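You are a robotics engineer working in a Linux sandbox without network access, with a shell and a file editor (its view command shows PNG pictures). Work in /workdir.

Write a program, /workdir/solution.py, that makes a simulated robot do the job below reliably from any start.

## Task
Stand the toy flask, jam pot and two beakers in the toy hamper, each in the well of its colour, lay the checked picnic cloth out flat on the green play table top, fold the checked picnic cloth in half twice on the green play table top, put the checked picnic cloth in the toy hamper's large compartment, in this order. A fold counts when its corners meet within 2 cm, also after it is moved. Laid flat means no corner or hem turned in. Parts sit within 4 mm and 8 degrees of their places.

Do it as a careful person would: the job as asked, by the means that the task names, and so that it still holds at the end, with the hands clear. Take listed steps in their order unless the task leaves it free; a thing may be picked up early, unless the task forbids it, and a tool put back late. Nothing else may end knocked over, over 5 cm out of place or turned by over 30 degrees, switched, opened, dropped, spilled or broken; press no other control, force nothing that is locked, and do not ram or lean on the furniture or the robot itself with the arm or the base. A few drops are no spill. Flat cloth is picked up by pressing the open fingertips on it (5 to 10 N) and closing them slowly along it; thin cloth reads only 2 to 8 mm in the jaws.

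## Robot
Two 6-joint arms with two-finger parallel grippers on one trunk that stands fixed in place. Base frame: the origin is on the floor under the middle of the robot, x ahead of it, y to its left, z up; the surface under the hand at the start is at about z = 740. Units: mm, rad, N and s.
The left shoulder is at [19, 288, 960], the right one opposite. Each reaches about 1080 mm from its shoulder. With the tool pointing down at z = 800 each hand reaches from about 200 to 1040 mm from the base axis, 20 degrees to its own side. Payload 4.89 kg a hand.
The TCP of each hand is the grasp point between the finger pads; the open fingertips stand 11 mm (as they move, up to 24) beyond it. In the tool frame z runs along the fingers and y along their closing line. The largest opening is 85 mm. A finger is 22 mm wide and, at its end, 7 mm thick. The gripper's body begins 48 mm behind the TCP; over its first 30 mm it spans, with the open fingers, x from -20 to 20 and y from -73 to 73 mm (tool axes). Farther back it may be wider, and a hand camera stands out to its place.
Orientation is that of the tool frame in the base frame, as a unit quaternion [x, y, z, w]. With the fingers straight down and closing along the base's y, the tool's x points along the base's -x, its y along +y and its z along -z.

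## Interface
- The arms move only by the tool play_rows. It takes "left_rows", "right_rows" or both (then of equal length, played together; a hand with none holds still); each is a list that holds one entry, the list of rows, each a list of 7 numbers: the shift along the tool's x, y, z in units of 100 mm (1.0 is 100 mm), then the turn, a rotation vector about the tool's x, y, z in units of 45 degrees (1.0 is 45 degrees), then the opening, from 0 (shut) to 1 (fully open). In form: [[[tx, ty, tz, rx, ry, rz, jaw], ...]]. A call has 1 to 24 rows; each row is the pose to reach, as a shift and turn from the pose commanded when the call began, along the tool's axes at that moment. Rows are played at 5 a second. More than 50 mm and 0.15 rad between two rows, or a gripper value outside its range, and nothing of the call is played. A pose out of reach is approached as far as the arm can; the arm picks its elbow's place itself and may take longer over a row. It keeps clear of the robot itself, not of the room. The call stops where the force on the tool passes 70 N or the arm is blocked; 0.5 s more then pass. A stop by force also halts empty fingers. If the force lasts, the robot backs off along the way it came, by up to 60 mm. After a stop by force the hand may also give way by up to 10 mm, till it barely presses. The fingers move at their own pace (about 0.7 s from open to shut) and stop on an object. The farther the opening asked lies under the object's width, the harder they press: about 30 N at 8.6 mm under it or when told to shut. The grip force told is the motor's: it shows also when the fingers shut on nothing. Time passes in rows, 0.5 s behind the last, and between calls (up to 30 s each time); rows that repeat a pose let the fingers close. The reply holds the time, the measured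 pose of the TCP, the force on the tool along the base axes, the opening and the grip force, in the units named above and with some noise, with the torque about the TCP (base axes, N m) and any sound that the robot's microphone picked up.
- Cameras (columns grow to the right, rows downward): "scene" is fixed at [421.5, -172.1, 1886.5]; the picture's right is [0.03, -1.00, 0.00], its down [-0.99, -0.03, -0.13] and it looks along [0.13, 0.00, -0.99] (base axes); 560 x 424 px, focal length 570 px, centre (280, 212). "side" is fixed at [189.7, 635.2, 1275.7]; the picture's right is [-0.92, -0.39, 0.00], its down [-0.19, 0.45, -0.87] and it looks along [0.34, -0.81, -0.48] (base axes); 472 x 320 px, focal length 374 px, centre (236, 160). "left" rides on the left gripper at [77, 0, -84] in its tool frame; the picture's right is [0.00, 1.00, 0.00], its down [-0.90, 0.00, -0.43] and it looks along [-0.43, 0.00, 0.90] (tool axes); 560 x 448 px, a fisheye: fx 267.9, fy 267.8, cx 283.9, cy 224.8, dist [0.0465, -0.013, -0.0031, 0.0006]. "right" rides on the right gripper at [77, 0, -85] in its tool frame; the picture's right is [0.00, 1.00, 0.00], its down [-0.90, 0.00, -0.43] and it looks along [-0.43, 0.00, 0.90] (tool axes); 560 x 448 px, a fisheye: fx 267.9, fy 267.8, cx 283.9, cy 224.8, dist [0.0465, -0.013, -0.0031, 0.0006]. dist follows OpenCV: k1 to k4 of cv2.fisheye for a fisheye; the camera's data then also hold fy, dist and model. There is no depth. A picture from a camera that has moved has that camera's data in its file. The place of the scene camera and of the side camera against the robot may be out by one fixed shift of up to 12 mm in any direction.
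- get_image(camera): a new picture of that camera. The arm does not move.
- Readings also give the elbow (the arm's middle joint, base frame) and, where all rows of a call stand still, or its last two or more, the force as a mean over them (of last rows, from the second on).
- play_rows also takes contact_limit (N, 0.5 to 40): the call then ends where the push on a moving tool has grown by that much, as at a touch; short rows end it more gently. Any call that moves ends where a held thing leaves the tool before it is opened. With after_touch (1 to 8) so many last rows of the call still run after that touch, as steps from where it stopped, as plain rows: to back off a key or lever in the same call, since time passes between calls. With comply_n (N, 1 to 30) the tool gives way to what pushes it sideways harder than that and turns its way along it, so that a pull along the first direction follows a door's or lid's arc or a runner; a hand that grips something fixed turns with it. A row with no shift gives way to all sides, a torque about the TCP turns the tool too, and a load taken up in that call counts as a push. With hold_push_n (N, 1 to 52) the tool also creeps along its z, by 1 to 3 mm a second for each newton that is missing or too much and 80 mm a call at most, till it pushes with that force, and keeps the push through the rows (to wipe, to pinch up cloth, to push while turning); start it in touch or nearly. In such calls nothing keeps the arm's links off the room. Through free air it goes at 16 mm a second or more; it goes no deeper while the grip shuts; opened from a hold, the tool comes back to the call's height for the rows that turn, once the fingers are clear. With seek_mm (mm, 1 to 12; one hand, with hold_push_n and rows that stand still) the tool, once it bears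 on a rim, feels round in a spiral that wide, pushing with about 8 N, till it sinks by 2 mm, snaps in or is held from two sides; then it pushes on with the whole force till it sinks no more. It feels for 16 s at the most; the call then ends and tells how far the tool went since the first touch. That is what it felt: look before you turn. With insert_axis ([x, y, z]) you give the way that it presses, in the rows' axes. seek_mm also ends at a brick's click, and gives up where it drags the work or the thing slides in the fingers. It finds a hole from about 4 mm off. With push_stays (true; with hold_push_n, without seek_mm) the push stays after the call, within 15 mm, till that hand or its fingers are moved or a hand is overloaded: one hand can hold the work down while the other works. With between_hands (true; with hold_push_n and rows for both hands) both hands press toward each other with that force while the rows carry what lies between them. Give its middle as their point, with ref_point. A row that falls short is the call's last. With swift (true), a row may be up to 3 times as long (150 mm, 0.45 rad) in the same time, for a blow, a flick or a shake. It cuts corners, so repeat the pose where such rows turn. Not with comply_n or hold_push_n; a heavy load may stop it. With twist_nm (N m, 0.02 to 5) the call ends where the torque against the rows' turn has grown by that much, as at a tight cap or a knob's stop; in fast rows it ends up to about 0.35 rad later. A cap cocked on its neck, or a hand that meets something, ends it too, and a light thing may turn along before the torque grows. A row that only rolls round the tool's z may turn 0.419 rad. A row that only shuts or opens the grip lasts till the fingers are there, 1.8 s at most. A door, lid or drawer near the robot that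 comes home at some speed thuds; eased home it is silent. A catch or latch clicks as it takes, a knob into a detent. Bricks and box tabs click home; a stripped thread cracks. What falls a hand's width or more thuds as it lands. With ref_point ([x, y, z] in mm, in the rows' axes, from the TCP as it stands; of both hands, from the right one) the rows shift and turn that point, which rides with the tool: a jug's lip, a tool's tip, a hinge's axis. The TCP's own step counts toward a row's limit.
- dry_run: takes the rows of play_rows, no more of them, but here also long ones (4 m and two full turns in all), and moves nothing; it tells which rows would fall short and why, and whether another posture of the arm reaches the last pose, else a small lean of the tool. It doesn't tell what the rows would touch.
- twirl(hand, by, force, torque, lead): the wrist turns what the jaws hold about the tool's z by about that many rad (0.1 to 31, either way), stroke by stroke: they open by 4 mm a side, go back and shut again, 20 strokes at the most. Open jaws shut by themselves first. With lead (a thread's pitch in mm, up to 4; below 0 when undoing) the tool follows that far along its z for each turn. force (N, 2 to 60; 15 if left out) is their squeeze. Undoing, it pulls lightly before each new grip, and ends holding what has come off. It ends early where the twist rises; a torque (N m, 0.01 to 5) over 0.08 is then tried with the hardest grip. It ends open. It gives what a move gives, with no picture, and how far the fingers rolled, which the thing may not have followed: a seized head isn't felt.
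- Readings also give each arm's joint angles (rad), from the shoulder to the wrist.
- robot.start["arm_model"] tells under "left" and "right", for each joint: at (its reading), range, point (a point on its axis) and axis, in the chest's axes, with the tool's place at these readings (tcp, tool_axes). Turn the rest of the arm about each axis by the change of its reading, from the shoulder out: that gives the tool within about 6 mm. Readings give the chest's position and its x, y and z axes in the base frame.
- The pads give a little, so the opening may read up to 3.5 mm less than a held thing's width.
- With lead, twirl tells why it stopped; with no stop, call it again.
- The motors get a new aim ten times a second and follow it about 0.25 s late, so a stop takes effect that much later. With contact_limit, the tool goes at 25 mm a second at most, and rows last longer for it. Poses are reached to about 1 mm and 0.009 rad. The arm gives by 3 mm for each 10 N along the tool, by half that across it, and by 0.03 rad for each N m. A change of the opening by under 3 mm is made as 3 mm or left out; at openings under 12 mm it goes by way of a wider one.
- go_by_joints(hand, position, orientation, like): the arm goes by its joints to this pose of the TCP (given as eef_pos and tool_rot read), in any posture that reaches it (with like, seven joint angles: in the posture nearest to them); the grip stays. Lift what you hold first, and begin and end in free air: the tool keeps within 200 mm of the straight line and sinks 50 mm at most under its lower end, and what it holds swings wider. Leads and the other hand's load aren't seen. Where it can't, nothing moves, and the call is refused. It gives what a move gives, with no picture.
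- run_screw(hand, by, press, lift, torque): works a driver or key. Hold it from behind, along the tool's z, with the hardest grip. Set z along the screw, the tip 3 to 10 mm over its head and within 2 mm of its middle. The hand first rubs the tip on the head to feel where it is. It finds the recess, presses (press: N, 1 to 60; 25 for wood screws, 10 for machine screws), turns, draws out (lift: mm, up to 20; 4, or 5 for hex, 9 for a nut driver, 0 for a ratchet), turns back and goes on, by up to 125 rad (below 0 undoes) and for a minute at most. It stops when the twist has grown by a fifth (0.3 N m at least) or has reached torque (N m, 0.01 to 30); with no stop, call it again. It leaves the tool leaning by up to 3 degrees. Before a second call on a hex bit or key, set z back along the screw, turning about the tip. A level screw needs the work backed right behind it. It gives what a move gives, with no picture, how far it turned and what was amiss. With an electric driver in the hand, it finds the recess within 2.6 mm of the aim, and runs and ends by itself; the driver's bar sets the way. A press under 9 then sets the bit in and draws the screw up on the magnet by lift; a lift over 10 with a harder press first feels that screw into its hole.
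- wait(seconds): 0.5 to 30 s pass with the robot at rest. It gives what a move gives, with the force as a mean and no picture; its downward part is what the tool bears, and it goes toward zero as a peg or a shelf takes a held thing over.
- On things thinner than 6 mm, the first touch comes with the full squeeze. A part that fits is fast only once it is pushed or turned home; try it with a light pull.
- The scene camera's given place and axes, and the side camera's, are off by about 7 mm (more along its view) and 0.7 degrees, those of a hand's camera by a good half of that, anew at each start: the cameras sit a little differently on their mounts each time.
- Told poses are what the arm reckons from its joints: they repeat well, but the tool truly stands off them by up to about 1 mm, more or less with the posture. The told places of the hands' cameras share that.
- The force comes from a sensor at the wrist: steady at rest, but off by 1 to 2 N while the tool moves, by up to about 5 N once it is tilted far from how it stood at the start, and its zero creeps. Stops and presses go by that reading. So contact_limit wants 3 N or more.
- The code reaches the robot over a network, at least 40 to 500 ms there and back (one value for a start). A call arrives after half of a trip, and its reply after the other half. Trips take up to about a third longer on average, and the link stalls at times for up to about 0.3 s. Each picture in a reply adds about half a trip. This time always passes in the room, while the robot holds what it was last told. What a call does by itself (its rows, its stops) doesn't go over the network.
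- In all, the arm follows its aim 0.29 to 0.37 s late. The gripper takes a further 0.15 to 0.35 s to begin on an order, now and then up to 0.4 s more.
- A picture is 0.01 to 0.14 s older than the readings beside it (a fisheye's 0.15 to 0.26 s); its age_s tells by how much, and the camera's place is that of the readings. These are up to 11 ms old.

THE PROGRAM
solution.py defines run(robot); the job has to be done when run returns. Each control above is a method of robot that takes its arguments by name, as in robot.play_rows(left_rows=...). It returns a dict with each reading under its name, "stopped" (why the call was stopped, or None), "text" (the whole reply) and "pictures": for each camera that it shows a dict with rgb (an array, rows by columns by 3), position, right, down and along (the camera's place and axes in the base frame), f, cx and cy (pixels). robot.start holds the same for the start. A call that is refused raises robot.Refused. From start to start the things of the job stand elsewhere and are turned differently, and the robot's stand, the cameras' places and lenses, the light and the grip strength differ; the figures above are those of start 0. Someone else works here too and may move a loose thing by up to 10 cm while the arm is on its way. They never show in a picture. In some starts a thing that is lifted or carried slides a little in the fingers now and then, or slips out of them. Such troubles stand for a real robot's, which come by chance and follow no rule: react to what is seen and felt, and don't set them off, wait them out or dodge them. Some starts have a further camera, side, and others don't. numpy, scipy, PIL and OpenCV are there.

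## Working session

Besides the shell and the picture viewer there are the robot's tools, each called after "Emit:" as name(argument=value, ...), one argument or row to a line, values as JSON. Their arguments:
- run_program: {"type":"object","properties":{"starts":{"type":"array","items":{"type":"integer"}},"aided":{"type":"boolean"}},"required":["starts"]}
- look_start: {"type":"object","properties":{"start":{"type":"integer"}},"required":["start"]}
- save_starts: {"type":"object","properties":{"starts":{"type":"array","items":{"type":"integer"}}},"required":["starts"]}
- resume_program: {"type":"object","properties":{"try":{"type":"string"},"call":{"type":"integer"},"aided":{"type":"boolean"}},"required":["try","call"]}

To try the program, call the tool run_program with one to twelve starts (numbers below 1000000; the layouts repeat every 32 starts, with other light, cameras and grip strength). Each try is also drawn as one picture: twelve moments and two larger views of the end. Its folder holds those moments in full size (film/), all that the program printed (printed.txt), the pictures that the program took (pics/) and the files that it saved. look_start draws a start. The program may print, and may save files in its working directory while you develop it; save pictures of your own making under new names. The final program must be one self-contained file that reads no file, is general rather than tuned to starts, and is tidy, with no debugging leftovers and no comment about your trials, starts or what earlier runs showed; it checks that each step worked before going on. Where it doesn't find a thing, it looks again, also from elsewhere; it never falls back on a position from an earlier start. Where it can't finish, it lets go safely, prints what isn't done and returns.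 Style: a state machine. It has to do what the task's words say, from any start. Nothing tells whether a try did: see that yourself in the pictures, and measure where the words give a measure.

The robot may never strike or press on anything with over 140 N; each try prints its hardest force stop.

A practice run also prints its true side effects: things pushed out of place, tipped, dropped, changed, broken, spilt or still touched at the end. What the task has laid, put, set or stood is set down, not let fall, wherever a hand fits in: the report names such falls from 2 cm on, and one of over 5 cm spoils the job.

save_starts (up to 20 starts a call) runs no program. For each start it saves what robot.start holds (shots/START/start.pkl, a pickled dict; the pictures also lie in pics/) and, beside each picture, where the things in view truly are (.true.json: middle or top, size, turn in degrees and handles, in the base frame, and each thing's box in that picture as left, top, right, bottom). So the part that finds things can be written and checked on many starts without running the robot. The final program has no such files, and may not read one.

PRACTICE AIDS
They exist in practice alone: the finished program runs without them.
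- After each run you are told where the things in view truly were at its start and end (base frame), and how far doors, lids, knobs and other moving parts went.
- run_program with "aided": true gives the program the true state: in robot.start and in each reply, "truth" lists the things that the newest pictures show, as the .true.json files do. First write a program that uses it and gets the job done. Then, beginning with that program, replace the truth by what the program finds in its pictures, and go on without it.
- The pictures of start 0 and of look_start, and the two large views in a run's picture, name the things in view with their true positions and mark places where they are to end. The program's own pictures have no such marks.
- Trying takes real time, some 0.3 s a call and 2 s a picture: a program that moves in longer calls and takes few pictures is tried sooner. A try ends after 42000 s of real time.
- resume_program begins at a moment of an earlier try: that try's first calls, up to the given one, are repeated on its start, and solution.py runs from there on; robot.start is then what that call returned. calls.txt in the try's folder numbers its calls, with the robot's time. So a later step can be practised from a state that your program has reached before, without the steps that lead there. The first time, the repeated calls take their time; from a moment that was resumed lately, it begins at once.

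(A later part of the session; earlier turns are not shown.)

```bash
cd /workdir/dev; sed -n 280,570p p6_job.py
```

```text
    def feel_for_well(self, seated, above, reach):
        """Lowers the toy gently, on the spot and then that far round it, till it sinks past the well's rim."""
        arms, rim = self.arms, (WELL_RIM_Z + 5 - HAMPER_FLOOR_Z) * UP
        arms.move({RIGHT: seated.shifted(above)}, {RIGHT: seated.shifted(rim + 4 * UP)}, step=25)
        for offset in (np.zeros(2), *reach * heading(np.arange(5) * 0.8 * np.pi + reach)):
            aim = seated.shifted(at(offset, 0))
            arms.move({RIGHT: aim.shifted(rim)}, {}, {RIGHT: aim.shifted(-6 * UP)}, step=5, contact_limit=4)
            print("set", arms.pose(RIGHT).tip - seated.tip)  #DBG
            if arms.pose(RIGHT).tip[2] < seated.tip[2] + 7:
                return True
            arms.move({RIGHT: aim.shifted(rim)})
        return False

    def stand_up(self, sighting):
        """Stands a fallen toy on a bare part of the table; where that is out of reach, first lays it more handily."""
        room = self.room
        view = self.look_at(sighting.middle, 260)
        sighting = find_toy(view, sighting.toy, room.table, room.hamper)
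        if sighting is None or sighting.upright:
            return
        grid = Map(room.table, TABLE_HALF - 20, 5.0)
        bare = np.pad(view.sample([view.green], grid.points)[0] > 0.5, 1).astype(np.uint8)
        spots = grid.points[::5, ::5][cv2.distanceTransform(bare, cv2.DIST_L2, 3)[1:-1:5, 1:-1:5] * grid.pitch > 55]
        spots = spots[np.argsort(norm(spots - sighting.middle) + norm(spots[:, :2] - HANDY_PLACE))[:12], None]
        yaws = np.array([0.0, 0.6, -0.6, 1.2, -1.2, 1.8, -1.8, 2.4, -2.4])
        homeward = bearing(ARM_BASE[RIGHT] - sighting.middle) + yaws[:5]
        held, place = self.take_toy(sighting, lambda held: held.standing(spots, yaws), lambda held: held.lying(spots, homeward))
        self.travel({RIGHT: place(held).shifted(25 * UP)})
        self.toy_taken_at = place(self.after_sliding(held, self.arms.look()))
        self.put_toy_back()

    def put_toy_back(self):
        place, self.toy_taken_at = self.toy_taken_at, None
        if place and self.arms.width(RIGHT) > place.opening + 1:
            if norm((self.arms.pose(RIGHT).tip - place.tip)[:2]) > 15:
                self.travel({RIGHT: place.shifted(20 * UP)}, TRAVEL_Z + 15)
            self.arms.move({RIGHT: place.shifted(6 * UP)}, {RIGHT: place.shifted(-8 * UP)}, step=5, contact_limit=4)
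            self.release_toy()

    def release_toy(self):
        self.toy_taken_at = None
        pose = self.arms.pose(RIGHT).but(opening=self.arms.width(RIGHT) + 9)
        self.arms.move({RIGHT: pose}, {}, {RIGHT: pose.shifted(60 * UP)}, step=25)

    # ------------------------------------------------------------------------------------ handling the cloth

    def see_cloth(self):
        """Looks at the cloth and chooses the step that its shape calls for."""
        room = self.room
        self.cloth = cloth = self.find_cloth(360 if self.folds_begun else 440)
        if self.folds_begun or cloth.share > 0.85: self.look_beside(); print("beside")  #DBG
        if self.folds_begun == 2 and room.hamper.beyond(HAMPER_HALF, cloth.centre) < 0:
            return State.CHECK
        for folds in range(self.folds_begun, 0, -1):
            if self.is_folded(cloth, folds):
                self.cloth_steps_done = 1 + folds
                ready = self.strip().overhang.min() > OVERHANG - 5 and self.is_lined_up()
                return (State.FOLD_TWICE, State.PACK)[folds - 1] if ready else State.SLIDE
        self.folds_begun, self.cloth_steps_done = 0, 0
        return self.flattening_step()

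    def find_cloth(self, distance):
        """The cloth as it lies now, seen whole from above."""
        room = self.room
        for spot in room.table.world([(-40, -150), (0, 130), (100, -250), (-150, -250), (150, 200)]):
            for _ in range(3):
                view = self.look_at(at(spot if self.cloth_place is None else self.cloth_place, TABLE_Z), distance)
                room.table = find_near_edge(view, room.table)
                cloth = Cloth(view, room.table, room.hamper)
                self.cloth_place = cloth.centre if cloth.seen else None
                print("SEE", TS(), *(("share %.2f" % cloth.share, cloth.whole, cloth.sides.round(), "unev %.1f" % cloth.unevenness) if cloth.seen else ()))  #DBG
                if not cloth.seen or cloth.whole:
                    break
                distance += 40
            if cloth.seen:
                return cloth
        raise Trouble("the cloth is not in sight")

    def look_beside(self):
        """A second view from a little beside the last one, to tell heights by."""
        poses = self.arms.pose(RIGHT).shifted(at(90 * heading(np.pi * np.array([0.5, -0.5, 1.0, 0.0])), 0))
        self.travel({RIGHT: poses[np.argmax(np.minimum(self.room.slack(RIGHT, poses), 2 * Room.SPARE))]})
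        return self.arms.look()

    def holding(self):
        return [hand for hand in HANDS if self.arms.asked[hand] == 0 and self.arms.width(hand) > 0.4]

    def reach_cloth(self, poses):
        """Takes the hands to the cloth and, if it lies spread or folded, makes sure that it is still there."""
        self.travel(poses)
        if self.cloth.unevenness < 14 and self.cloth.has_moved(self.arms.look()):
            raise Trouble("the cloth has been moved")

    def pinch(self, grips, push, upright=False):
        """Presses the open fingertips on the cloth and shuts them slowly, so that a ridge rises between them.

        For a ridge that stays upright, the jaws clamp it only once the fingertips are just off the table.
        """
        arms = self.arms
        self.reach_cloth(poses_of(grips))
        for wider in (0, 8, 16):
            opening = wider + float(max(grip.pose.opening for grip in grips.values()))
            if wider:
                arms.move(*({hand: grip.pose.but(opening=opening).shifted(rise * UP) for hand, grip in grips.items()}
                            for rise in (10, 10, 0)))
            openings = [opening] * 5 + list(np.linspace(opening, 12, int(opening) // 6)[1:]) + [0.0] * 2 * (not upright)
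            now = arms.poses(grips)
            with suppress(Trouble):
                arms.move(*({hand: now[hand].but(opening=jaw).shifted(grip.shift * (1 - jaw / opening))
                             for hand, grip in grips.items()} for jaw in openings), hold_push_n=push + wider / 4)
            W = [arms.width(hand) for hand in grips]  #DBG
            eased = {hand: pose.shifted((2 + ARM_GIVE * push) * UP) for hand, pose in arms.poses(grips).items()}
            with suppress(Trouble):
                arms.move(eased, {hand: pose.but(opening=0.0) for hand, pose in eased.items()}, step=3, hold=1)
            print("pinched", W, [(hand[0], arms.width(hand), round(arms.pose(hand).tip[2] - 740, 1), round(float(norm(grips[hand].pose.lean)), 1)) for hand in grips])  #DBG
            grips = {hand: grip for hand, grip in grips.items() if hand not in self.holding()}
            if not grips:
                return
        raise Trouble("the pinch missed the cloth")

    def carry(self, stations, step, **options):
        self.arms.move(*stations, step=step, hold=1, **options)
        if len(self.holding()) < len(stations[0]):
            raise Trouble("the cloth has slipped out of the jaws")

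    def open_out(self, outward, stroke):
        """Opens the jaws while they press on the cloth, which spreads the ridge; the hands give way outward."""
        poses, openings = self.arms.poses(outward), np.array([13, 13, 13, 13, 13, 20, 27, 34, 41, 48, 48])
        stations = [{hand: pose.but(opening=jaw).shifted(at(stroke * jaw / openings[-1] * heading(outward[hand]), 0))
                     for hand, pose in poses.items()} for jaw in openings]
        self.arms.move(stations[0], hold=1)
        self.arms.move(*stations[1:], hold_push_n=5)
        print("opened", [(round(self.arms.pose(h).tip[2] - 740, 1), self.arms.readings[h + "_contact_force"][2]) for h in outward])  #DBG
        self.lift(outward, 40, openings[-1])

    def lay(self, plan):
        self.lead = plan.goal.yaw
        self.arms.move(*plan.lay[:-1], step=30)
        self.arms.move(plan.lay[-1], step=8)
        SNAP(self, "laid")  #DBG
        outward = {hand: grip.outward + plan.swing for hand, grip in plan.grips.items()}
        self.tried = [np.array([plan.lay[-1][hand].tip[:2] + 60 * heading(way) for hand, way in outward.items()])]
        self.cloth_place = plan.goal.world((-CLOTH_SIDE / 2, 0))
        self.smoothed = []
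        self.open_out(outward, CORNER_HOLD.stroke)

    def put_cloth_down(self):
        """Lowers lifted cloth onto the table; a hand that has lost its hold goes along."""
        arms, room = self.arms, self.room
        for attempt in range(3):
            poses = arms.poses()
            tips = np.array([poses[hand].tip for hand in self.holding()]).reshape(-1, 3)
            if np.all(tips[:, 2] < TABLE_Z + 25):
                return
            ways = ([{hand: room.reaching(hand, poses[hand].shifted(shift)) for hand in HANDS if arms.asked[hand] == 0}
                     for shift in shifts] for shifts in room.ways_down(tips))
            for stations in islice((way for way in ways if room.is_clear(poses, way)), attempt, attempt + 1):
                self.cloth_place = next(iter(stations[-1].values())).tip[:2]
                with suppress(Trouble):
                    arms.move(*stations, step=25)

    # ------------------------------------------------------------------------------------ laying it flat

    def lay_flat(self):
        cloth = self.cloth
        self.shares.append(cloth.share)
        stuck = len(self.shares) > 3 and max(self.shares[-3:]) < min(self.shares[-4] + 0.05, 0.85)
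        best = (-np.inf,)
        choices = [(promise - 0.6 * self.staleness(corners), corners) for promise, corners in self.choices(cloth, stuck)]
        for promise, corners in sorted(choices, key=lambda choice: -choice[0]):
            if promise > best[0]:
                for plan in self.spreading_plans(cloth, corners):
                    best = max(best, (promise - 0.25 * plan.cost, plan, corners), key=lambda entry: entry[0])
        if len(best) == 1:
            raise Trouble("no corner of the cloth can be reached")
        _, plan, corners = best
        print("CHOSE", [(TID(k.point), int(np.degrees(k.angle)), round(k.sureness, 1)) for k in corners], "d %d" % norm(corners[0].point - corners[-1].point), "merit %.1f cost %.1f swing %.1f lead %d" % (best[0], plan.cost, plan.swing, np.degrees(plan.goal.yaw)), "out", [int(np.degrees(wrap(g.outward + plan.swing - plan.goal.yaw))) for g in plan.grips.values()], "of", [(TID(k.point), round(k.sureness, 1)) for k in cloth.corners if k.sureness > .2 or TID(k.point) != "-"])  #DBG
        self.tried.append(np.array([corner.point for corner in corners]))
        self.lead = plan.goal.yaw - plan.swing
        self.pinch(plan.grips, 6)
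        self.carry(plan.carry[:1], 38)
        if cloth.share < 0.75:
            self.shake(plan.grips)
        self.carry(plan.carry[1:], 38)
        self.lead = plan.goal.yaw
        if len(corners) == 1:
            self.shares = []
        elif not self.is_taut_hem(corners):
            plan = self.stretch(plan, corners)
        self.lay(plan)
        return State.SEE_CLOTH

    @staticmethod
    def is_taut_hem(corners):
        return norm(corners[0].point - corners[1].point) > 0.97 * CLOTH_SIDE and corners[1].sureness > 0.5

    def is_flat(self, cloth):
        """The outline is the whole square out to its corners, and no stripe is missing along any side."""
        return (cloth.unevenness < 15 and not self.turned_corners(cloth) and np.all(np.abs(cloth.sides - CLOTH_SIDE) < 11)
                and all(cloth.stripes_along(side)[1][-1] > CLOTH_SIDE - 1 for side in range(4)))

    def turned_corners(self, cloth):
        return [corner for corner in cloth.box if -cloth.depth(corner) > 9.5 + 3 * ramp(self.visits[State.LAY_FLAT], 9, 18)]

    def choices(self, cloth, stuck):
        """Corners to take, singly or in pairs with the truer one first, each choice with how much it promises.

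        Hung by one corner, a heap comes down as a kite with its side corners tucked under. Hung by its apex and a
        shoulder, the kite comes down with a whole hem showing, and hung by the ends of that hem it comes down flat.
        """
        for corner in cloth.corners:
            yield 0.15 + 0.6 * corner.sureness + norm(corner.point - cloth.centre) / 600, (corner,)
        if stuck:
            return
        length, shoulders = cloth.shoulders()
        for apex, shoulder, width in shoulders:
            yield ramp(length / CLOTH_SIDE, 1.0, 1.17) * (1.3 + width / 200), (apex, shoulder)
        for pair in permutations(cloth.corners, 2):
            other, surer = sorted(pair, key=lambda corner: corner.sureness)
            span = norm(surer.point - other.point) / CLOTH_SIDE
            if 0.55 < span < 1.1:
                trust = 1.0 + surer.sureness + 0.8 * other.sureness + 0.5 * ramp(span, 0.93, 0.99)
                yield cloth.hem_between(*pair) * ramp(span, 0.35, 0.9) * trust, (surer, other)

    def staleness(self, corners):
        """How often the same choice has just been made."""
        return sum(len(points) == len(corners) and all(norm(points - corner.point).min() < 45 for corner in corners)
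                   for points in self.tried)

    def spreading_plans(self, cloth, corners):
        room, origin = self.room, np.mean([corner.point for corner in corners], axis=0)
        if len(corners) == 1:
            start, hold = Frame(origin, bearing(-corners[0].sides.sum(axis=0))), CORNER_HOLD
        else:
            line = corners[0].point - corners[1].point
            start = Frame(origin, bearing(left_of(line) * (1 if left_of(line) @ (origin - cloth.centre) > 0 else -1)))
            span = max(norm(line), CLOTH_SIDE)
            taut = self.is_taut_hem(corners)
            hold = hem_hold(span, 0.0 if taut else span - norm(line), start.local(corners[0].point)[1], taut)
        for order in permutations(corners):
            sites = {hand: corner_sites(cloth, corner, room.hamper, start.yaw, len(corners) == 2)
                     for hand, corner in zip((RIGHT, LEFT), order)}
            plan = room.plan_on_table(room.grips(sites, CORNER_PINCH), start, hold)
            if plan:
                yield plan

    def shake(self, hands):
        """Shakes the hanging cloth, well above the toys, so that its bunches fall open."""
        poses = self.arms.poses(hands)
        for rise, way in product((90, 40), (-1, 1)):
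            low, high = ({hand: self.room.reaching(hand, pose.shifted(shift)) for hand, pose in poses.items()}
                         for shift in (rise * UP, at(way * 70 * heading(self.lead), rise + 80)))
            if self.room.is_clear(self.arms.poses(), [low, high]):
                SNAP(self, "unshaken")  #DBG
                self.carry([low], 38)
                self.carry([high, high, low, low] * 3 + [high, low] * 3 + [low] * 2, 130, swift=True)
                self.carry([poses], 20)
                SNAP(self, "shaken")  #DBG
                return

    def stretch(self, plan, corners):
        """Draws the hands apart till the held edge is taut, which tells its length, and plans anew how to lay it."""
        arms, room, poses = self.arms, self.room, self.arms.poses()
        line = poses[LEFT].tip - poses[RIGHT].tip
        for span, left_part in product(CLOTH_SIDE * np.array([1.16, 1.05, 0.95, 0.85]), (0.5, 0.2, 0.8)):
            wider = unit(line) * max(span - norm(line), 0)
            apart = {hand: room.reaching(hand, poses[hand].shifted(wider * part))
                     for hand, part in zip(HANDS, (left_part, left_part - 1))}
            if room.is_clear(poses, [apart]):
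                break
        else:
            raise Trouble("there is no room to stretch the cloth")
        closer = {hand: pose.shifted(-SIDE[hand] * 8 * unit(line)) for hand, pose in poses.items()}
        if room.is_clear(poses, [closer]):
            arms.move(closer)
        taut = arms.move(apart, step=4, contact_limit=3.5)
        poses = arms.poses()
        line, middle = poses[LEFT].tip - poses[RIGHT].tip, (poses[LEFT].tip + poses[RIGHT].tip) / 2
        print("stretched", taut, int(norm(line)), int(span), [arms.width(hand) for hand in HANDS]); SNAP(self, "taut")  #DBG
        if len(self.holding()) < 2 or not taut and norm(line) > 1.1 * CLOTH_SIDE:
            raise Trouble("the hands do not hold one edge of the cloth")
        arms.move({hand: pose.shifted(-SIDE[hand] * 4 * unit(line)) for hand, pose in poses.items()})
        grips = {hand: Grip(arms.pose(hand), grip.outward + plan.swing) for hand, grip in plan.grips.items()}
        start = Frame(middle[:2] + 20 * heading(plan.goal.yaw), plan.goal.yaw)
        span = norm(line) + sum(10 + 3 * grip.draw for grip in plan.grips.values())
        surer_side = left_of(heading(plan.goal.yaw - plan.swing)) @ (corners[0].point - corners[1].point)
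        combed = corners[1].sureness > 0.5 or self.cloth.share > 0.75
        hold = hem_hold(span, 0.0, surer_side, combed)._replace(lead=plan.goal.yaw)
        plan = room.plan_on_table([grips], start, hold)
        if plan is None:
            raise Trouble("there is no room to lay the cloth")
```

```bash
cd /workdir/dev; cat p5_plan.py
```

```text
# ---------------------------------------------------------------------------------------- planning

Site = namedtuple("Site", "point outward cost draw", defaults=(0.0,))
Plan = namedtuple("Plan", "grips carry lay swing goal cost")


class Grip(namedtuple("Grip", "pose outward cost draw", defaults=(0.0, 0.0))):
    """Where open fingertips touch down on the cloth, and how far the hand draws inward while they shut."""

    @property
    def shift(self):
        return at(-self.draw * heading(self.outward), 0.0)


def poses_of(grips):
    return {hand: grip.pose for hand, grip in grips.items()}


class Room:
    """What the arms have to keep clear of, and poses and ways that do so."""

    SPARE = 4.0
    LEANS = np.arange(-0.8, 0.81, 0.1)

    def __init__(self, table, hamper):
        self.table, self.hamper = table, hamper
        self.loose, self.stood = {}, []

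    @property
    def compartment(self):
        return Frame(self.hamper.world(COMPARTMENT), self.hamper.yaw)

    def in_well(self, toy):
        return Sighting(toy, at(self.hamper.world(toy.well), HAMPER_FLOOR_Z + toy.height / 2), UP)

    def slack(self, hand, pose):
        """How far the arm is, in this pose, from its limits and from anything in the room."""
        posture = Posture(hand, pose)
        balls, index = posture.balls, np.arange(len(Posture.RADII))
        (x, y), z = np.moveaxis(self.table.local(balls), -1, 0), balls[..., 2]
        gaps = [TABLE_HALF[0] + GAP_TO_BACK_WALL - x,
                TABLE_HALF[1] + y + np.where(z - Posture.RADII > SILL_Z, GAP_TO_SIDE_WALL, GAP_TO_SILL),
                np.where(index < Posture.FINGERTIPS, np.inf, np.hypot(*np.maximum([z - TABLE_Z, -TABLE_HALF[0] - x], 0))),
                np.where(index < Posture.HAND_AND_WRIST, norm(np.maximum(np.abs(balls[..., :2]) - CHEST_HALF, 0)), np.inf)]
        local = self.hamper.local(balls)
        blocks = [(norm(np.maximum(np.abs(local - middle) - half, 0)), HAMPER_RIM_Z) for middle, half in HAMPER_WALLS]
        for thing in [*self.loose.values(), *map(self.in_well, self.stood)]:
            toy = thing.toy
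            radius, rise = (toy.radius, toy.height / 2) if thing.upright else (toy.height / 2, toy.radius)
            blocks.append((np.maximum(norm((balls - thing.middle)[..., :2]) - radius, 0), thing.middle[2] + rise))
        gaps += [np.hypot(beside, np.maximum(z - top, 0)) - 18 * (index >= Posture.HAND) for beside, top in blocks]
        return np.minimum(posture.slack, np.min(np.min(gaps, axis=0) - Posture.RADII, axis=-1))

    def reaching(self, hand, pose):
        """The pose, leaned no more than it takes to reach it and clear the walls."""
        if self.slack(hand, pose) >= 2 * self.SPARE:
            return pose
        leaned = pose.but(lean=pose.lean + self.extra_leans(hand, pose.tip))
        return leaned[np.argmax(np.minimum(self.slack(hand, leaned), 2 * self.SPARE))]

    def extra_leans(self, hand, point):
        away = bearing(point - ARM_BASE[hand])
        ways = heading(np.array([away, *self.table.yaw - np.pi * np.array([0.25, 0.5, 0.0, 1.0]), away + np.pi]))
        return (np.arange(0.0, 1.21, 0.1)[:, None, None] * ways).reshape(-1, 2)

    def viewpoint(self, target, distance, yaw=0.1, aslant=0.1):
        """A pose from which the right hand's camera sees the target."""
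        poses = Pose(target, yaw, self.extra_leans(RIGHT, target))
        poses = poses.shifted(-poses.rot @ (distance * unit([-aslant, 0.0, 1.0]) + CAMERA_MOUNT))
        return poses[np.argmax(np.minimum(self.slack(RIGHT, poses), 2 * self.SPARE))]

    def is_clear(self, poses, stations):
        """Whether the way through the stations is free; arms that start in a tight spot may not go deeper."""
        path = path_through(poses, [{}, *stations], 25.0)
        gap = gap_between(*(Posture(hand, path[hand]).balls for hand in HANDS)) - self.SPARE
        slacks = [gap, *(self.slack(hand, path[hand]) for hand in HANDS)]
        return all(slack.min() >= min(0.0, slack[0] - 2) for slack in slacks)

    def way(self, poses, goals, height):
        """Stations that take the hands up, across at the height and down to their goals without meeting."""
        park = {hand: {hand: PARKED[hand].but(opening=poses[hand].opening)} for hand in HANDS}
        single = {hand: {hand: goals[hand]} if hand in goals else {} for hand in HANDS}
        orders = ([goals], [single[RIGHT], single[LEFT]], [single[LEFT], single[RIGHT]],
                  [park[LEFT], single[RIGHT], single[LEFT]], [park[RIGHT], single[LEFT], single[RIGHT]],
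                  [{**park[LEFT], **park[RIGHT]}, goals])
        for legs, level in product(orders, (height, height + 70)):
            now, stations = dict(poses), []
            for leg in filter(None, legs):
                for part in (0.0, 0.5, 1.0):
                    between = {hand: Pose(*Pose.split(now[hand].numbers * (1 - part) + goal.numbers * part))
                               for hand, goal in leg.items()}
                    stations.append({hand: self.reaching(hand, pose.shifted(UP * max(level - pose.tip[2], 0)))
                                     for hand, pose in between.items()})
                stations.append(leg)
                now.update(leg)
            if self.is_clear(poses, stations):
                return stations
        return None

    def ways_down(self, tips):
        """Series of shifts that bring cloth held at these tips onto a free part of the table, the simplest first."""
        def is_free(points, margin):
            return max(self.table.beyond(TABLE_HALF, points).max(), -self.hamper.beyond(HAMPER_HALF, points).min()) < -margin

        height = tips[:, 2].min() - TABLE_Z
        spots = self.table.world(list(product(range(-130, 131, 65), range(-280, 41, 40))))
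        if height < 130 and is_free(tips, 5):
            yield [(12 - height) * UP]
        for spot in sorted(spots, key=lambda spot: norm(spot - HANDY_PLACE)):
            across, rise = spot - tips[:, :2].mean(axis=0), max(300 - height, 0)
            if is_free(tips[:, :2] + across, 90):
                yield [rise * UP, at(across, rise), at(across, 12 - height)]

    def level_poses(self, hand, point, yaw, opening):
        """Poses whose level jaws touch down at the point, and a cost for each: endless where it isn't free."""
        leans = self.LEANS[:, None] * heading(yaw)
        ahead, rise = 8 * unit(leans) * ramp(norm(leans), 0.0, 0.2)[:, None], FINGER_HALF_WIDTH * np.sin(norm(leans))
        poses = Pose(point + at(ahead, rise), yaw, leans, opening)
        return poses, np.where(self.slack(hand, poses) >= self.SPARE, norm(leans) + norm(leans) ** 2, np.inf)

    def side_by_side(self, choices):
        """The cheapest poses, out of each hand's choices, that keep clear of each other, and their cost."""
        costs = sum(np.ix_(*(cost for _, cost in choices.values())))
        if len(choices) == 2 and np.isfinite(costs.min()):
            one, other = (Posture(hand, poses).balls for hand, (poses, _) in choices.items())
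            costs = np.where(gap_between(one[:, None], other) >= 4 * self.SPARE, costs, np.inf)
        best = np.unravel_index(costs.argmin(), costs.shape)
        return {hand: poses[index] for (hand, (poses, _)), index in zip(choices.items(), best)}, costs.min()

    def grips(self, sites, opening):
        """The ways for the hands to pinch, each at one of its sites, cheapest first."""
        choices = {hand: [] for hand in sites}
        for hand in sites:
            for site, flip in product(sites[hand], (-0.5, 0.5)):
                away = bearing(site.point - ARM_BASE[hand])
                yaw = away + wrap(site.outward + flip * np.pi - away)
                poses, costs = self.level_poses(hand, site.point, yaw, opening)
                if np.isfinite(costs.min()) and self.table.beyond(TABLE_HALF, site.point) < -18:
                    choices[hand].append((site, (poses, costs + site.cost + 0.02 * abs(yaw - away))))
        ways = []
        for chosen in product(*choices.values()):
            poses, cost = self.side_by_side({hand: choice for hand, (_, choice) in zip(sites, chosen)})
            if np.isfinite(cost):
                ways.append({hand: Grip(poses[hand], site.outward, cost / len(sites), site.draw)
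                             for hand, (site, _) in zip(sites, chosen)})
        return sorted(ways, key=lambda way: sum(grip.cost for grip in way.values()))

    def slides(self, spots, start, goal):
        """Ways, each with its cost, in which open fingertips on these spots of the cloth slide it from frame to frame.

        The fingers spread a little on the way, which keeps the cloth taut, and they turn it away from the table's edge.
        """
        swing, pair = goal.yaw - start.yaw, len(spots) == 2
        for hands, yaws in product(permutations(HANDS) if pair else [[RIGHT]],
                                   product(np.arange(-2, 2.1, 1 if pair else 0.25) * np.pi, repeat=len(spots))):
            stations, cost = [], 0.0
            for part in np.linspace(0, 1, 2 + int(3 * abs(swing))):
                detour = 35 * min(abs(swing), 1.0) * np.sin(np.pi * part) * heading(self.table.yaw)
                frame = Frame(start.origin + (goal.origin - start.origin) * part + detour, start.yaw + swing * part)
                points = at(frame.world(np.array(spots) * (1 + 0.02 * abs(swing) * part)), TABLE_Z + 2)
                poses, leaning = self.side_by_side({hand: self.level_poses(hand, point, frame.yaw + yaw, 60.0)
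                                                    for hand, point, yaw in zip(hands, points, yaws)})
                stations.append({hand: poses[hand].but(tip=at(point, poses[hand].tip[2])) for hand, point in zip(hands, points)})
                cost += leaning + sum(0.01 * abs(pose.yaw) for pose in poses.values())
                if np.isinf(cost):
                    break
            else:
                if self.is_clear({**PARKED, **stations[0]}, stations):
                    yield cost, stations

    def stations(self, route):
        """How much the hands' leans have to differ from the route's, endlessly if that won't do, and its stations.

        A hand keeps one lean while it scoops, and its lower finger passes the table's edge where the route has it.
        """
        steps, best = [step for part in route for step in part], dict.fromkeys(HANDS, (np.inf, []))
        ahead = heading(self.table.yaw)
        for hand, back, share, flip in product(HANDS, (0.0, 0.15, 0.25, 0.35), (1.0, 0.85, 0.7), (0.0, -np.pi, np.pi)):
            cost, poses = 0.05 * abs(flip) + 1.5 * (1 - share) + back, []
            for ideal in (step.pose(hand, self.table, flip) for step in steps):
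                if cost >= best[hand][0]:
                    break
                if len(poses) < len(route.enter) + len(route.shut):
                    pose = ideal.but(lean=share * ideal.lean - back * ahead)
                    shift = at(-1.3 * back * max(TABLE_Z + 8 - ideal.lower_pad[2], 0) * ahead, 0)
                else:
                    pose, shift = ideal if self.slack(hand, ideal) >= 0 else self.reaching(hand, ideal), 0
                poses.append(pose.shifted(ideal.lower_pad - pose.lower_pad + shift))
                cost += 2 * norm(pose.lean - ideal.lean) / len(steps) if self.slack(hand, poses[-1]) >= -2 else np.inf
            best[hand] = min(best[hand], (cost, poses), key=lambda entry: entry[0])
        stations = (dict(zip(HANDS, pair)) for pair in zip(*(poses for _, poses in best.values())))
        return sum(cost for cost, _ in best.values()), Route(*(list(islice(stations, len(part))) for part in route))

    def places(self, hold, tips):
        """Frames, each with a cost, in which the cloth fits on the table and the tips reach, now and next time."""
        origins = Map(self.table, TABLE_HALF, 12.0).points[..., :2].reshape(-1, 1, 2)
        border, places = np.vstack([spaced(np.array(hold.footprint), 30.0), hold.footprint]), []
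        border = np.vstack([border, border.mean(axis=0)])
        for yaw in self.table.yaw + np.radians(hold.headings if hold.dip else np.arange(-180, 180, 15)):
            points = origins + rotated(border, yaw)
            crowding = np.maximum(self.table.beyond(TABLE_HALF - 30, points), -self.hamper.beyond(HAMPER_HALF + 45, points))
            cost = (np.maximum(crowding.max(axis=1), 0) / 24) ** 3 + 0.25 * abs(wrap(yaw - hold.lead))
            cost += norm(points.mean(axis=1) - HANDY_PLACE) / 500
            cost += 2 * ramp(norm(origins + rotated(hold.next_grips, yaw) - ARM_BASE[LEFT][:2]).min(axis=1), 930, 1030)
            for (hand, tip), back in product(tips.items(), (0,) if hold.dip else (0, hold.slope[0][0])):
                spots = origins[:, 0] + rotated(tip - (back, 0), yaw)
                distance, (x, y) = norm(spots - ARM_BASE[hand][:2]), self.table.local(spots).T
                cost += 0.3 * ramp(distance, 950, 1090) if back else 1.3 * ramp(distance, 900, 1100)
                cost[(distance > 1090) | (x > TABLE_HALF[0] - 45) | (y < 70 - TABLE_HALF[1])] = np.inf
            for _ in range(3):
                best = cost.argmin()
                places.append((cost[best], Frame(origins[best, 0], yaw)))
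                cost[norm(origins[:, 0] - origins[best]) < 20] = np.inf
        return [place for place in places if place[0] < 6]

    def track(self, goal, hold, tips):
        """The frames and heights that held cloth is drawn through to the goal.

        With a dip, the free hem first hangs below the table's near edge, which combs it backward.
        """
        if not hold.dip:
            return [(Frame(goal.world((-back, 0)), goal.yaw), height) for back, height in hold.slope]
        landing = [(back, height) for back, height in hold.slope if height < hold.dip]
        track = self.track(goal, Hold(landing, 0), tips)
        while self.table.local(track[0][0].world(tips))[:, 0].max() > -TABLE_HALF[0] - 40:
            (origin, yaw), _ = track[0]
            bend = np.clip(self.table.yaw - yaw, -0.12, 0.12)
            track.insert(0, (Frame(origin - 20 * heading(yaw + bend / 2), yaw + bend), hold.dip))
        return [(track[0][0], hold.slope[0][1]), *track[:-len(landing):3], *track[-len(landing):]]

    def carrying(self, grips, start, goal, hold):
        """The plan that takes the pinched cloth from the start frame to the goal frame, or None."""
        spots = {hand: start.local(grip.pose.tip + grip.shift) for hand, grip in grips.items()}
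        wide = {hand: hold.widened(spot) for hand, spot in spots.items()}
        track, floor = self.track(goal, hold, list(wide.values())), floor_under(goal.origin, self.hamper)
        first, top = track[0]
        first_swing = wrap(first.yaw - start.yaw)
        swing = first_swing + goal.yaw - first.yaw
        choices = {}
        for hand, grip in grips.items():
            yaw = grip.pose.yaw + swing
            poses = Pose(at(goal.world(wide[hand]), floor + track[-1][1] + FINGER_HALF_WIDTH * np.sin(np.abs(self.LEANS))),
                         yaw, self.LEANS[:, None] * heading(yaw), 0.0)
            cost = 0.5 * norm(poses.lean) + 0.6 * norm(poses.lean - rotated(grip.pose.lean, swing))
            opened = poses.but(opening=44.0).shifted(at(hold.stroke * heading(grip.outward + swing), 0))
            choices[hand] = poses, np.where(np.minimum(self.slack(hand, poses), self.slack(hand, opened)) >= 1, cost, np.inf)
        ends, cost = self.side_by_side(choices)
        if np.isinf(cost):
            return None

        def station(frame, tips, height, part=1.0):
            turned = frame.yaw - first.yaw + first_swing
            return {hand: self.reaching(hand, Pose(
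                at(frame.world(tips[hand]), floor + height), grip.pose.yaw + turned,
                rotated(grip.pose.lean * (1 - part) + rotated(ends[hand].lean, -swing) * part, turned), 0.0))
                for hand, grip in grips.items()}

        carry = [station(Frame(start.origin + (first.origin - start.origin) * part, first.yaw - first_swing * (1 - part)),
                         spots, top, part) for part in np.linspace(0, 1, 5)]
        lay = [station(frame, wide, height) for frame, height in track[:-1]] + [ends]
        if not self.is_clear({**PARKED, **poses_of(grips)}, carry + lay):
            return None
        return Plan(grips, carry, lay, swing, goal, cost)

    def plan(self, ways, start, places, hold):
        """The cheapest plan out of the ways to grip and the places to lay the cloth, or None."""
        tries = []
        for grips, (cost, goal) in product(ways, places):
            swing = wrap(goal.yaw - start.yaw)
            line = bearing(grips[RIGHT].pose.tip - grips[LEFT].pose.tip) + swing if len(grips) == 2 else -1.0
            rolls = [bearing(goal.origin - ARM_BASE[hand][:2]) - grip.pose.yaw - swing for hand, grip in grips.items()]
            if -2.6 < line < 0.6 and np.max(np.abs(rolls)) < np.pi:
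                tries.append((cost + sum(grip.cost for grip in grips.values()) + 0.1 * abs(swing), grips, goal))
        best, failures = None, Counter()
        for cost, grips, goal in sorted(tries, key=lambda entry: entry[0]):
            if best and cost > best.cost - 0.15 or sum(failures.values()) > 160:
                break
            if failures[id(grips)] < 12 and failures[id(goal)] < 4:
                plan = self.carrying(grips, start, goal, hold)
                if plan and (not best or cost + plan.cost < best.cost):
                    best = plan._replace(cost=cost + plan.cost)
                failures.update((id(grips), id(goal)))
        return best

    def plan_on_table(self, ways, start, hold):
        """The cheapest plan that lays the cloth on the table: over its edge, else down a long or a short slope."""
        plans, plain = [], hold._replace(dip=0.0)
        kinds = [(plain, 1.5), (plain._replace(slope=np.array(hold.slope) * (0.82, 1.0)), 2.0)]
        for kind, cost in [(hold, 0.0), *kinds] if hold.dip else [(kind, cost - 1.5) for kind, cost in kinds]:
            if ways and not any(plan.cost < cost + 1.0 for plan in plans):
                tips = {hand: hold.widened(start.local(grip.pose.tip)) for hand, grip in ways[0].items()}
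                plan = self.plan(ways, start, self.places(kind, tips), kind)
                plans += [plan._replace(cost=plan.cost + cost)] if plan else []
        return min(plans, key=lambda plan: plan.cost, default=None)


class Hold(namedtuple("Hold", "slope stroke footprint next_grips lead widen dip headings",
                      defaults=((), [(0, 0)], 0.0, 0.0, 0.0, (0, 15)))):
    """How held cloth comes down, in a frame at the held corner, hem or fold with x the way that it is drawn.

    The slope lists the tips' distances back from the end and their heights. The hands move apart by widen
    before it, and outward by the stroke as they open. The lead is the heading that suits best.
    """

    def widened(self, tip):
        return tip + (0, np.sign(tip[1]) * self.widen / 2)


HANDY_PLACE = np.array([620.0, -100.0])
LANDING = [(30, 38), (-10, 30), (0, 6)]
CORNER_HOLD = Hold([(410, 380), *LANDING], 27, [(20, 0), (-260, 100), (-390, 0), (-260, -100)], [(-45, 0)], 2.0)
HALF_CLOTH = CLOTH_SIDE / 2 * np.array([(0, -1), (0, 1), (-1, 1), (-1, -1)])
FOLD_HOLD = Hold([(200, 150), (200, 124), (140, 98), (60, 48), (0, 5)], 0, HALF_CLOTH, side_middles(HALF_CLOTH)[::2], dip=65.0)


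def hem_hold(span, widen, surer_side, combed):
    """Both hands on one edge. Unless they are a side's length apart, some cloth lies beyond the less sure corner."""
    skew = np.arccos(min(CLOTH_SIDE / span, 1.0))
    beyond = 0.8 * (CLOTH_SIDE * (np.cos(skew) + np.sin(skew)) - span)
    left, right = (span / 2 + (beyond if way * surer_side < 0 else 0.0) for way in (1, -1))
    front, back = 25, -4 - CLOTH_SIDE * np.cos(skew)
    footprint = np.array([(front, -span / 2), (front, span / 2), (back, left), (back, -right)])
    return Hold([(310, 290), (300, 245), (160, 125), *LANDING], 27, footprint, side_middles(footprint),
                widen=widen, dip=120.0 if combed else 0.0)


def corner_sites(cloth, corner, hamper, lead, paired):
    """Where to pinch with both fingertips on the cloth next to a corner: across either edge, or along the middle.

    A hem held at both ends is best pinched along its length, for a flap that leads the way is apt to turn under.
    """
    middle, sites = unit(corner.sides.sum(axis=0)), []
    for inward in (*(unit(middle - side * (side @ middle)) for side in corner.sides), middle):
        if inward is middle:
            spots, cost = corner.point + (CORNER_INSET + np.arange(8, 24, 3)[:, None]) * middle, 0.5 * ramp(corner.angle, 0.9, 1.4)
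        else:
            along = unit(middle - inward * (inward @ middle))
            spots, cost = corner.point + CORNER_INSET * inward + np.arange(14, 40, 3)[:, None] * along, 0.0
        leading = -inward @ heading(lead)
        cost, draw = cost + (1.4 * abs(leading) if paired else 0.4 * (1 - leading)), paired * CORNER_PINCH / 4 * (1 - leading ** 2)
        for index, spot in enumerate(spots):
            if cloth.depth(spot + 26 * inward) > 7 and cloth.depth(spot - 22 * inward) > 2:
                sites.append(Site(at(spot, floor_under(spot, hamper) + 5), bearing(-inward), cost + 0.12 * index, draw))
                break
    return sites


class Step(namedtuple("Step", "tips height roll lean opening", defaults=(0.0, SIDE_LEAN, 0.0))):
    """Both hands as they lean in to hold a cloth's side edges by their faces; the roll turns the held end over.

    The tips are given in the table's frame, the left one first.
    """

    def pose(self, hand, table, flip):
        """A flip of half a turn changes only the side that the hand's camera is on."""
        tips = table.world(self.tips)
        across = unit(tips[0] - tips[1])
        return Pose(at(tips[HANDS.index(hand)], TABLE_Z + self.height), bearing(-left_of(across)) + flip + SIDE[hand] * self.roll,
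                    -SIDE[hand] * self.lean * across, self.opening)

    def opened(self, opening, out=0.0, up=0.0):
        """The step with the jaws opened away from the lower fingertips, and these moved out and up."""
        inward, rise = rotated((opening / 2, -13 * (opening / FULL_OPENING) ** 2), self.lean)
        return self._replace(tips=self.tips + (out - inward) * OUTWARD, height=self.height + up + rise, opening=opening)

    def leaving(self, rise):
        """Steps that draw the lower fingertips out from under the cloth, with the upper ones well clear of it."""
        return [self.opened(13.0, 3), self.opened(34.0, 3), self.opened(34.0, 19, rise), self.opened(34.0, 32, rise + 35)]


Route = namedtuple("Route", "enter shut lift land leave")
OUTWARD = np.array([(0.0, 1.0), (0.0, -1.0)])


class Strip(namedtuple("Strip", "near far")):
    """Folded cloth at the table's near edge: its near and its far corners in the table's frame, the left ones first."""

    @classmethod
    def of(cls, corners):
        return cls(*(end[np.argsort(-end[:, 1])] for end in corners[np.argsort(corners[:, 0])].reshape(2, 2, 2)))

    @property
    def overhang(self):
        return -TABLE_HALF[0] - self.near[:, 0]

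    def tips(self, inset):
        part = (-TABLE_HALF[0] - GRIP_OFF_EDGE - self.near[:, :1]) / (self.far - self.near)[:, :1]
        return self.near + part * (self.far - self.near) - inset * OUTWARD

    def scoop(self, inset):
        """Steps that bring the lower fingertips under the side edges, and steps that raise them as the jaws shut."""
        held = Step(self.tips(inset), 1.0)
        return ([held.opened(50.0, out, up) for out, up in ((inset + 11, 13), (inset + 11, -18), (0, -18))],
                [held.opened(opening, 0, -0.35 * opening) for opening in (44.0, 38.0, 32.0, 26.0, 20.0, 14.0, 14.0, 0.0)])

    def folding(self, drawn):
        """The route that lays the near end on the far one, once the cloth is drawn that far toward the robot."""
        tips, along = self.tips(11), unit(self.far - self.near)
        beyond_tips = (tips - self.near)[:, :1] + 4 + drawn / 30
        start, end = tips - (drawn, 0), self.far - 11 * OUTWARD - along * beyond_tips - (drawn, 0)
        rising = [(-0.06, 50, 0.4, 0.85)] if drawn else [(0.03, 18, 0.25, 0.8), (0.16, 56, 0.8, 0.9)]
        lift, land = ([Step(start + part * (end - start) - 3 * np.sin(roll) * OUTWARD, height, roll, lean)
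                       for part, height, roll, lean in half] for half in (
            [*rising, (0.33, 105, 1.3, 1.1), (0.5, norm(end - start).mean() / 2 - 14, np.pi / 2, 1.1)],
            [(0.67, 105, 1.85, 1.1), (0.85, 52, 2.35, 0.95), (0.96, 24, 2.9, 0.8), (1.0, 11, np.pi, 0.8)]))
        return Route(*self.scoop(11), lift, land, land[-1].leaving(2))

    def packing(self, place):
        """The route that hangs the cloth by its near end and lays it, far end first, in the middle of that frame.

        The hands come a little closer, since rolling them stretches the cloth between their fingertips.
        """
        tips = self.tips(18 + 5)
        length = np.mean(self.far[:, 0] - tips[:, 0])
        end = (CLOTH_SIDE / 4 - 3 - length, 0) + norm(tips[0] - tips[1]) / 2 * OUTWARD
        above, short, end = (place.world(end + (back, 0)) for back in (length + 8, 35, 0))
        lift = [Step(tips, 12), Step(tips + (10, 0), 30, 0.3, 0.85), Step(tips + (70, 0), 120, 0.8, 1.0),
                Step(tips + (110, 0), length + 50, 0.9, 1.0), Step(above, length + 50, 0.9, 1.0)]
        land = [Step(above, length + 15, 0.9, 1.0), Step(short, 58, 0.7), Step(end + 2 * OUTWARD, 15, 0.0, 0.55)]
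        return Route(*self.scoop(18), lift, land, land[-1].leaving(16))
```

```bash
cd /workdir/dev; cat p4_cloth.py; cat st.py
```

```text
# ---------------------------------------------------------------------------------------- the cloth

Corner = namedtuple("Corner", "index point sides angle sureness")


class Cloth:
    """The cloth's outline as one view shows it, counter-clockwise, and what can be told from that outline."""

    PITCH = 1.25

    def __init__(self, view, table, hamper, z=TABLE_Z + 2):
        self.view = view
        self.grid = grid = Map(table, TABLE_HALF + 60, self.PITCH, z)
        red, straw, green, clear, self.shade = view.sample(
            [view.colour("red"), view.colour("straw"), view.green, view.clear, view.red], grid.points)
        checks = cv2.morphologyEx((red * clear > 0.5).astype(np.uint8), cv2.MORPH_OPEN, self.brush(2))
        body = cv2.morphologyEx(checks, cv2.MORPH_CLOSE, self.brush(13))
        body = self.largest(cv2.morphologyEx(body, cv2.MORPH_OPEN, self.brush(4)))
        # The pale checks along the outline can be told only from the table's green and the hamper's straw.
        near = cv2.dilate(body, self.brush(16))
        ground = (green > 0.5) | ((straw > 0.5) & (hamper.beyond(HAMPER_HALF, grid.points) < 20) & (body == 0))
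        doubtful = cv2.dilate(cv2.erode((1 - near) & ~ground, self.brush(4)), self.brush(18))
        on_table = Frame(table.world((-5, 0)), table.yaw).beyond(TABLE_HALF - (7, 12), grid.points) < 0
        mask = (body | near & (on_table | 1 - doubtful)) & ~ground & (clear > 0.5)
        self.mask = self.largest(cv2.morphologyEx(mask, cv2.MORPH_OPEN, self.brush(2)))
        self.share = float(self.mask.sum()) * (self.PITCH / CLOTH_SIDE) ** 2
        self.seen = self.share > 0.04
        if not self.seen:
            return
        self.whole = clear[cv2.dilate(self.mask, self.brush(5)) > 0].min() > 0.5
        contour = cv2.findContours(self.mask, cv2.RETR_EXTERNAL, cv2.CHAIN_APPROX_NONE)[0][0][:, 0, ::-1]
        self.outline = spaced(grid.world(contour), 1.05)
        self.centre = grid.world(np.argwhere(self.mask).mean(axis=0))
        inner = cv2.erode(self.mask, self.brush(2)) > 0
        self.spots, self.whiteness = grid.points[inner][:, :2], np.exp(-self.shade[inner])

    def brush(self, radius):
        return cv2.getStructuringElement(cv2.MORPH_ELLIPSE, (2 * int(radius / self.PITCH) + 1,) * 2)

    @staticmethod
    def largest(mask):
        contours = cv2.findContours(mask, cv2.RETR_EXTERNAL, cv2.CHAIN_APPROX_SIMPLE)[0]
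        return cv2.drawContours(0 * mask, sorted(contours, key=cv2.contourArea)[-1:], -1, 1, -1)

    def depth(self, point):
        """How far inside the outline the point lies."""
        return cv2.pointPolygonTest(self.outline.astype(np.float32), tuple(map(float, point[:2])), True)

    def has_moved(self, view):
        """Whether the view shows checks where the cloth wasn't."""
        red, = view.sample([view.colour("red")], self.grid.points)
        stray = (red > 0.5) & (cv2.dilate(self.mask, self.brush(12)) == 0) & (norm(self.grid.points - view.position) < 240)
        return stray.sum() * self.PITCH ** 2 > 700

    def slid(self, view, corners, expected):
        """How far two neighbouring corners have slid, going by the outline next to them; else the expected shift."""
        middle, outline = corners.mean(axis=0), self.outline[::3]
        near = norm(outline - middle) < 125
        inward = left_of(unit(np.roll(outline, -2, axis=0) - np.roll(outline, 2, axis=0)))[near]
        green = cv2.GaussianBlur(view.sample([view.green], self.grid.points)[0], (0, 0), 1.5)
        shifts = Map(Frame(expected, 0.0), (30, 30), 1.5).points[..., :2].reshape(-1, 1, 2)
        best = (0.15, expected + 0 * corners)
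        for swing in np.arange(-0.12, 0.121, 0.02):
            inner, outer = (pick(green, self.grid.cells(
                middle + shifts + rotated(outline[near] + way * inward - middle, swing))[..., ::-1]) for way in (2, -2))
            scores = np.mean(outer - inner, axis=1) - 0.3 * abs(swing)
            if scores.max() > best[0]:
                best = (scores.max(), middle + shifts[scores.argmax()] + rotated(corners - middle, swing) - corners)
        print("slid %.2f" % best[0], best[1].round(1).tolist())  #DBG
        return best[1]

    def hem_likeness(self, points, direction):
        """1 where the checks run along the direction, as they do at a hem; -1 where they cross it diagonally."""
        near = norm(self.spots - points.mean(axis=0)) < 24
        spots, whiteness = self.spots[near], self.whiteness[near]
        if len(spots) < 50:
            return 0.0
        angles = np.linspace(0, np.pi, 36, endpoint=False)
        waves = np.exp(2j * np.pi / CHECK_PERIOD * spots @ heading(bearing(direction) + angles).T)
        power = np.abs((whiteness - whiteness.mean()) @ waves) ** 4
        return float(power @ np.cos(4 * angles) / power.sum())

    def corner_at(self, index):
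        """The outline's corner at that point, with how surely it is one of the cloth's own four."""
        runs = [self.outline[(index + way * np.arange(5, 40)) % len(self.outline)] for way in (-1, 1)]
        sides = np.array([unit(np.polyfit(np.arange(len(run)), run, 1)[0]) for run in runs])
        angle = np.arccos(np.clip(sides[0] @ sides[1], -1, 1))
        point = self.outline[index]
        if 0.6 < angle < 2.2:
            sharp = crossing([run.mean(axis=0) for run in runs], sides)
            point = sharp if norm(sharp - point) < 7 else point
        hems = np.mean([self.hem_likeness(run, side) for run, side in zip(runs, sides)])
        return Corner(index, point, sides, angle, ramp(abs(angle - np.pi / 2), 0.5, 0.2) * ramp(hems, 0.0, 0.65))

    @cached_property
    def corners(self):
        outline = self.outline
        bend = wrap(bearing(np.roll(outline, -22, axis=0) - outline) - bearing(outline - np.roll(outline, 22, axis=0)))
        bend = np.mean([np.roll(bend, shift) for shift in range(-3, 4)], axis=0)
        corners = []
        while bend.max() > 0.5:
            corners.append(self.corner_at(int(bend.argmax())))
            bend[(corners[-1].index + np.arange(-24, 25)) % len(bend)] = 0
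        return corners

    def hem_between(self, one, other):
        """How surely the outline from one corner on to the other is a straight hem."""
        run = np.roll(self.outline, -one.index, axis=0)[:(other.index - one.index) % len(self.outline)]
        straight = ramp(np.abs((run - one.point) @ left_of(unit(other.point - one.point))).max(), 50, 22)
        if not straight:
            return 0.0
        hems = [self.hem_likeness(part, part[-1] - part[0]) for part in np.array_split(run, 7)[1:-1]]
        return straight * ramp(np.mean(hems), -0.1, 0.6)

    def shoulders(self):
        """The outline's length, and its widest point on either side of that line with the farther end and the width."""
        points = self.outline[::4]
        lengths = norm(points[:, None] - points)
        ends = [self.corner_at(4 * index) for index in np.unravel_index(lengths.argmax(), lengths.shape)]
        beside = (self.outline - ends[0].point) @ left_of(unit(ends[1].point - ends[0].point))
        apex = max(ends, key=lambda end: norm(end.point - self.centre))
        away = np.abs(norm(self.outline - apex.point) - 1.07 * CLOTH_SIDE)
        widest = [int(np.argmax(way * beside - 0.5 * away)) for way in (1, -1)]
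        return lengths.max(), [(apex, self.corner_at(index), abs(beside[index])) for index in widest]

    @cached_property
    def box(self):
        """The corners of the four-sided figure that fits the outline, in order round it."""
        box = cv2.boxPoints(cv2.minAreaRect(self.outline.astype(np.float32))).astype(float)
        for _ in range(2):
            ends = np.roll(box, -1, axis=0)
            aims = np.linspace(box, ends, 41, axis=1)[:, 3:-3]
            runs = self.outline[norm(aims[:, :, None] - self.outline).argmin(axis=-1)].astype(np.float32)
            lines = np.array([cv2.fitLine(run, cv2.DIST_HUBER, 0, 0.01, 0.01)[:, 0] for run in runs], float)
            if np.abs(np.sum(lines[:, :2] * unit(ends - box), axis=-1)).min() > 0.95:
                box = np.array([crossing(pair[:, 2:], pair[:, :2]) for pair in (lines[[i - 1, i]] for i in range(4))])
        return box

    @property
    def sides(self):
        """The lengths of the box's sides; each runs from the corner of its number to the next."""
        return norm(np.roll(self.box, -1, axis=0) - self.box)

    def stripes_along(self, side):
        """Points at even steps just inside that side of the box, and how much cloth the stripes count up to each."""
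        start, end = self.box[side], self.box[(side + 1) % 4]
        frame = Frame(start, bearing(end - start))
        inward = np.sign(frame.local(self.centre)[1])
        local = np.stack(np.meshgrid(np.arange(-20, norm(end - start) + 20), inward * np.arange(10.0, 31.0)), axis=-1)
        points = frame.world(local)
        points = points[:, pick(self.mask, self.grid.cells(points)[..., ::-1]).mean(axis=0) > 0.5]
        shade, steps = pick(self.shade, self.grid.cells(points)[..., ::-1]).mean(axis=0), np.arange(points.shape[1])
        waves = (shade - gaussian_filter1d(shade, 12)) * np.exp(-2j * np.pi * steps / CHECK_PERIOD)
        phases = np.angle(gaussian_filter1d(waves, 7, mode="constant"))[np.clip(steps, 12, len(steps) - 13)]
        ahead = np.unwrap(phases) * CHECK_PERIOD / (2 * np.pi)
        return points[0] - 10 * inward * left_of(heading(frame.yaw)), steps + ahead - ahead[0]

    @cached_property
    def middles(self):
        """The point of each side of the box that has as much cloth before it as behind it, wrinkles included."""
        return np.array([points[np.abs(counted - counted[-1] / 2).argmin()]
                         for points, counted in map(self.stripes_along, range(4))])

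    @cached_property
    def tips(self):
        """The points of the outline that reach farthest into the box's corners."""
        return self.outline[np.argmax(self.outline @ (self.box - self.box.mean(axis=0)).T, axis=0)]

    @property
    def unevenness(self):
        """How far the outline and the box stray from each other at the most."""
        distances = norm(np.vstack([self.box, spaced(self.box, 2.0)])[:, None] - self.outline)
        return max(distances.min(axis=0).max(), distances.min(axis=1).max())


def crossing(points, directions):
    """Where two lines meet."""
    normals = left_of(directions)
    return np.linalg.solve(normals, np.sum(normals * points, axis=-1))
# stereo maps: python3 st.py ncols half run:start:idx,..
import sys; A=sys.argv[1:]; sys.argv=sys.argv[:1]
from vs import *
def heights(c,other,half=215,pitch=2.):
    levels=np.arange(-6.,46.,2.); g=Map(Frame(c.centre,0.),(half,half),pitch); costs=[]
    for level in levels:
        pts=at(g.points,TABLE_Z+level)
        a,b=(v.sample([v.red],pts)[0] for v in (c.view,other))
        a,b=(x-cv2.GaussianBlur(x,(0,0),6) for x in (a,b))
        S=lambda x:cv2.GaussianBlur(x,(0,0),2.5)
        costs.append(1-S(a*b)/np.sqrt(S(a*a)*S(b*b)+1e-5))
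    costs=np.array(costs); k=np.clip(costs.argmin(0),1,len(levels)-2); p,q,r=(np.take_along_axis(costs,(k+d)[None],0)[0] for d in(-1,0,1))
    h=levels[k]+np.clip((p-r)/np.maximum(p-2*q+r,1e-6),-2,2)
    m=pick(c.mask,c.grid.cells(c.view.on_level(c.view.project(at(g.points,TABLE_Z+h)),TABLE_Z+2))[...,::-1])>.5
    return g,h,m,q
if __name__=='__main__':
  ims=[]
  for a in A[2:]:
    r,s,ks=a.split(':')
    for k in map(int,ks.split(',')):
        v,hm,table,sh=shot(r,s,k); o=shot(r,s,k+1)[0]; c=Cloth(v,find_near_edge(v,table),hm); t=tcl(sh); t0=time.time()
        H=int(A[1]); g,h,m,q=heights(c,o,H); ok=m&(q<.25)
        im=cv2.applyColorMap(np.clip((h+2)*8,0,255).astype(np.uint8),cv2.COLORMAP_TURBO)[...,::-1].copy(); im[~ok]=im[~ok]//4; im[~m]=40
        im=cv2.resize(im[::-1,::-1],(360,360),interpolation=cv2.INTER_NEAREST)
        for p in t['own_corners']:
            x=tuple(int(u) for u in ((H-g.cells(p))*360/H)[::-1]); cv2.circle(im,x,3,(255,255,255),1); cv2.putText(im,'%d'%(p[2]-740),(x[0]+4,x[1]-3),0,.5,(255,255,255),1)
        cv2.putText(im,f"{s}:p{k} T{t['top_z']-740:.0f} m{np.percentile(h[ok],99.7):.0f} med{np.median(h[ok]):.1f}",(3,14),0,.55,(255,255,0),1); ims.append(im)
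  print(time.time()-t0); mont(ims,int(A[0]),'/workdir/dev/m.png',1.0)
```

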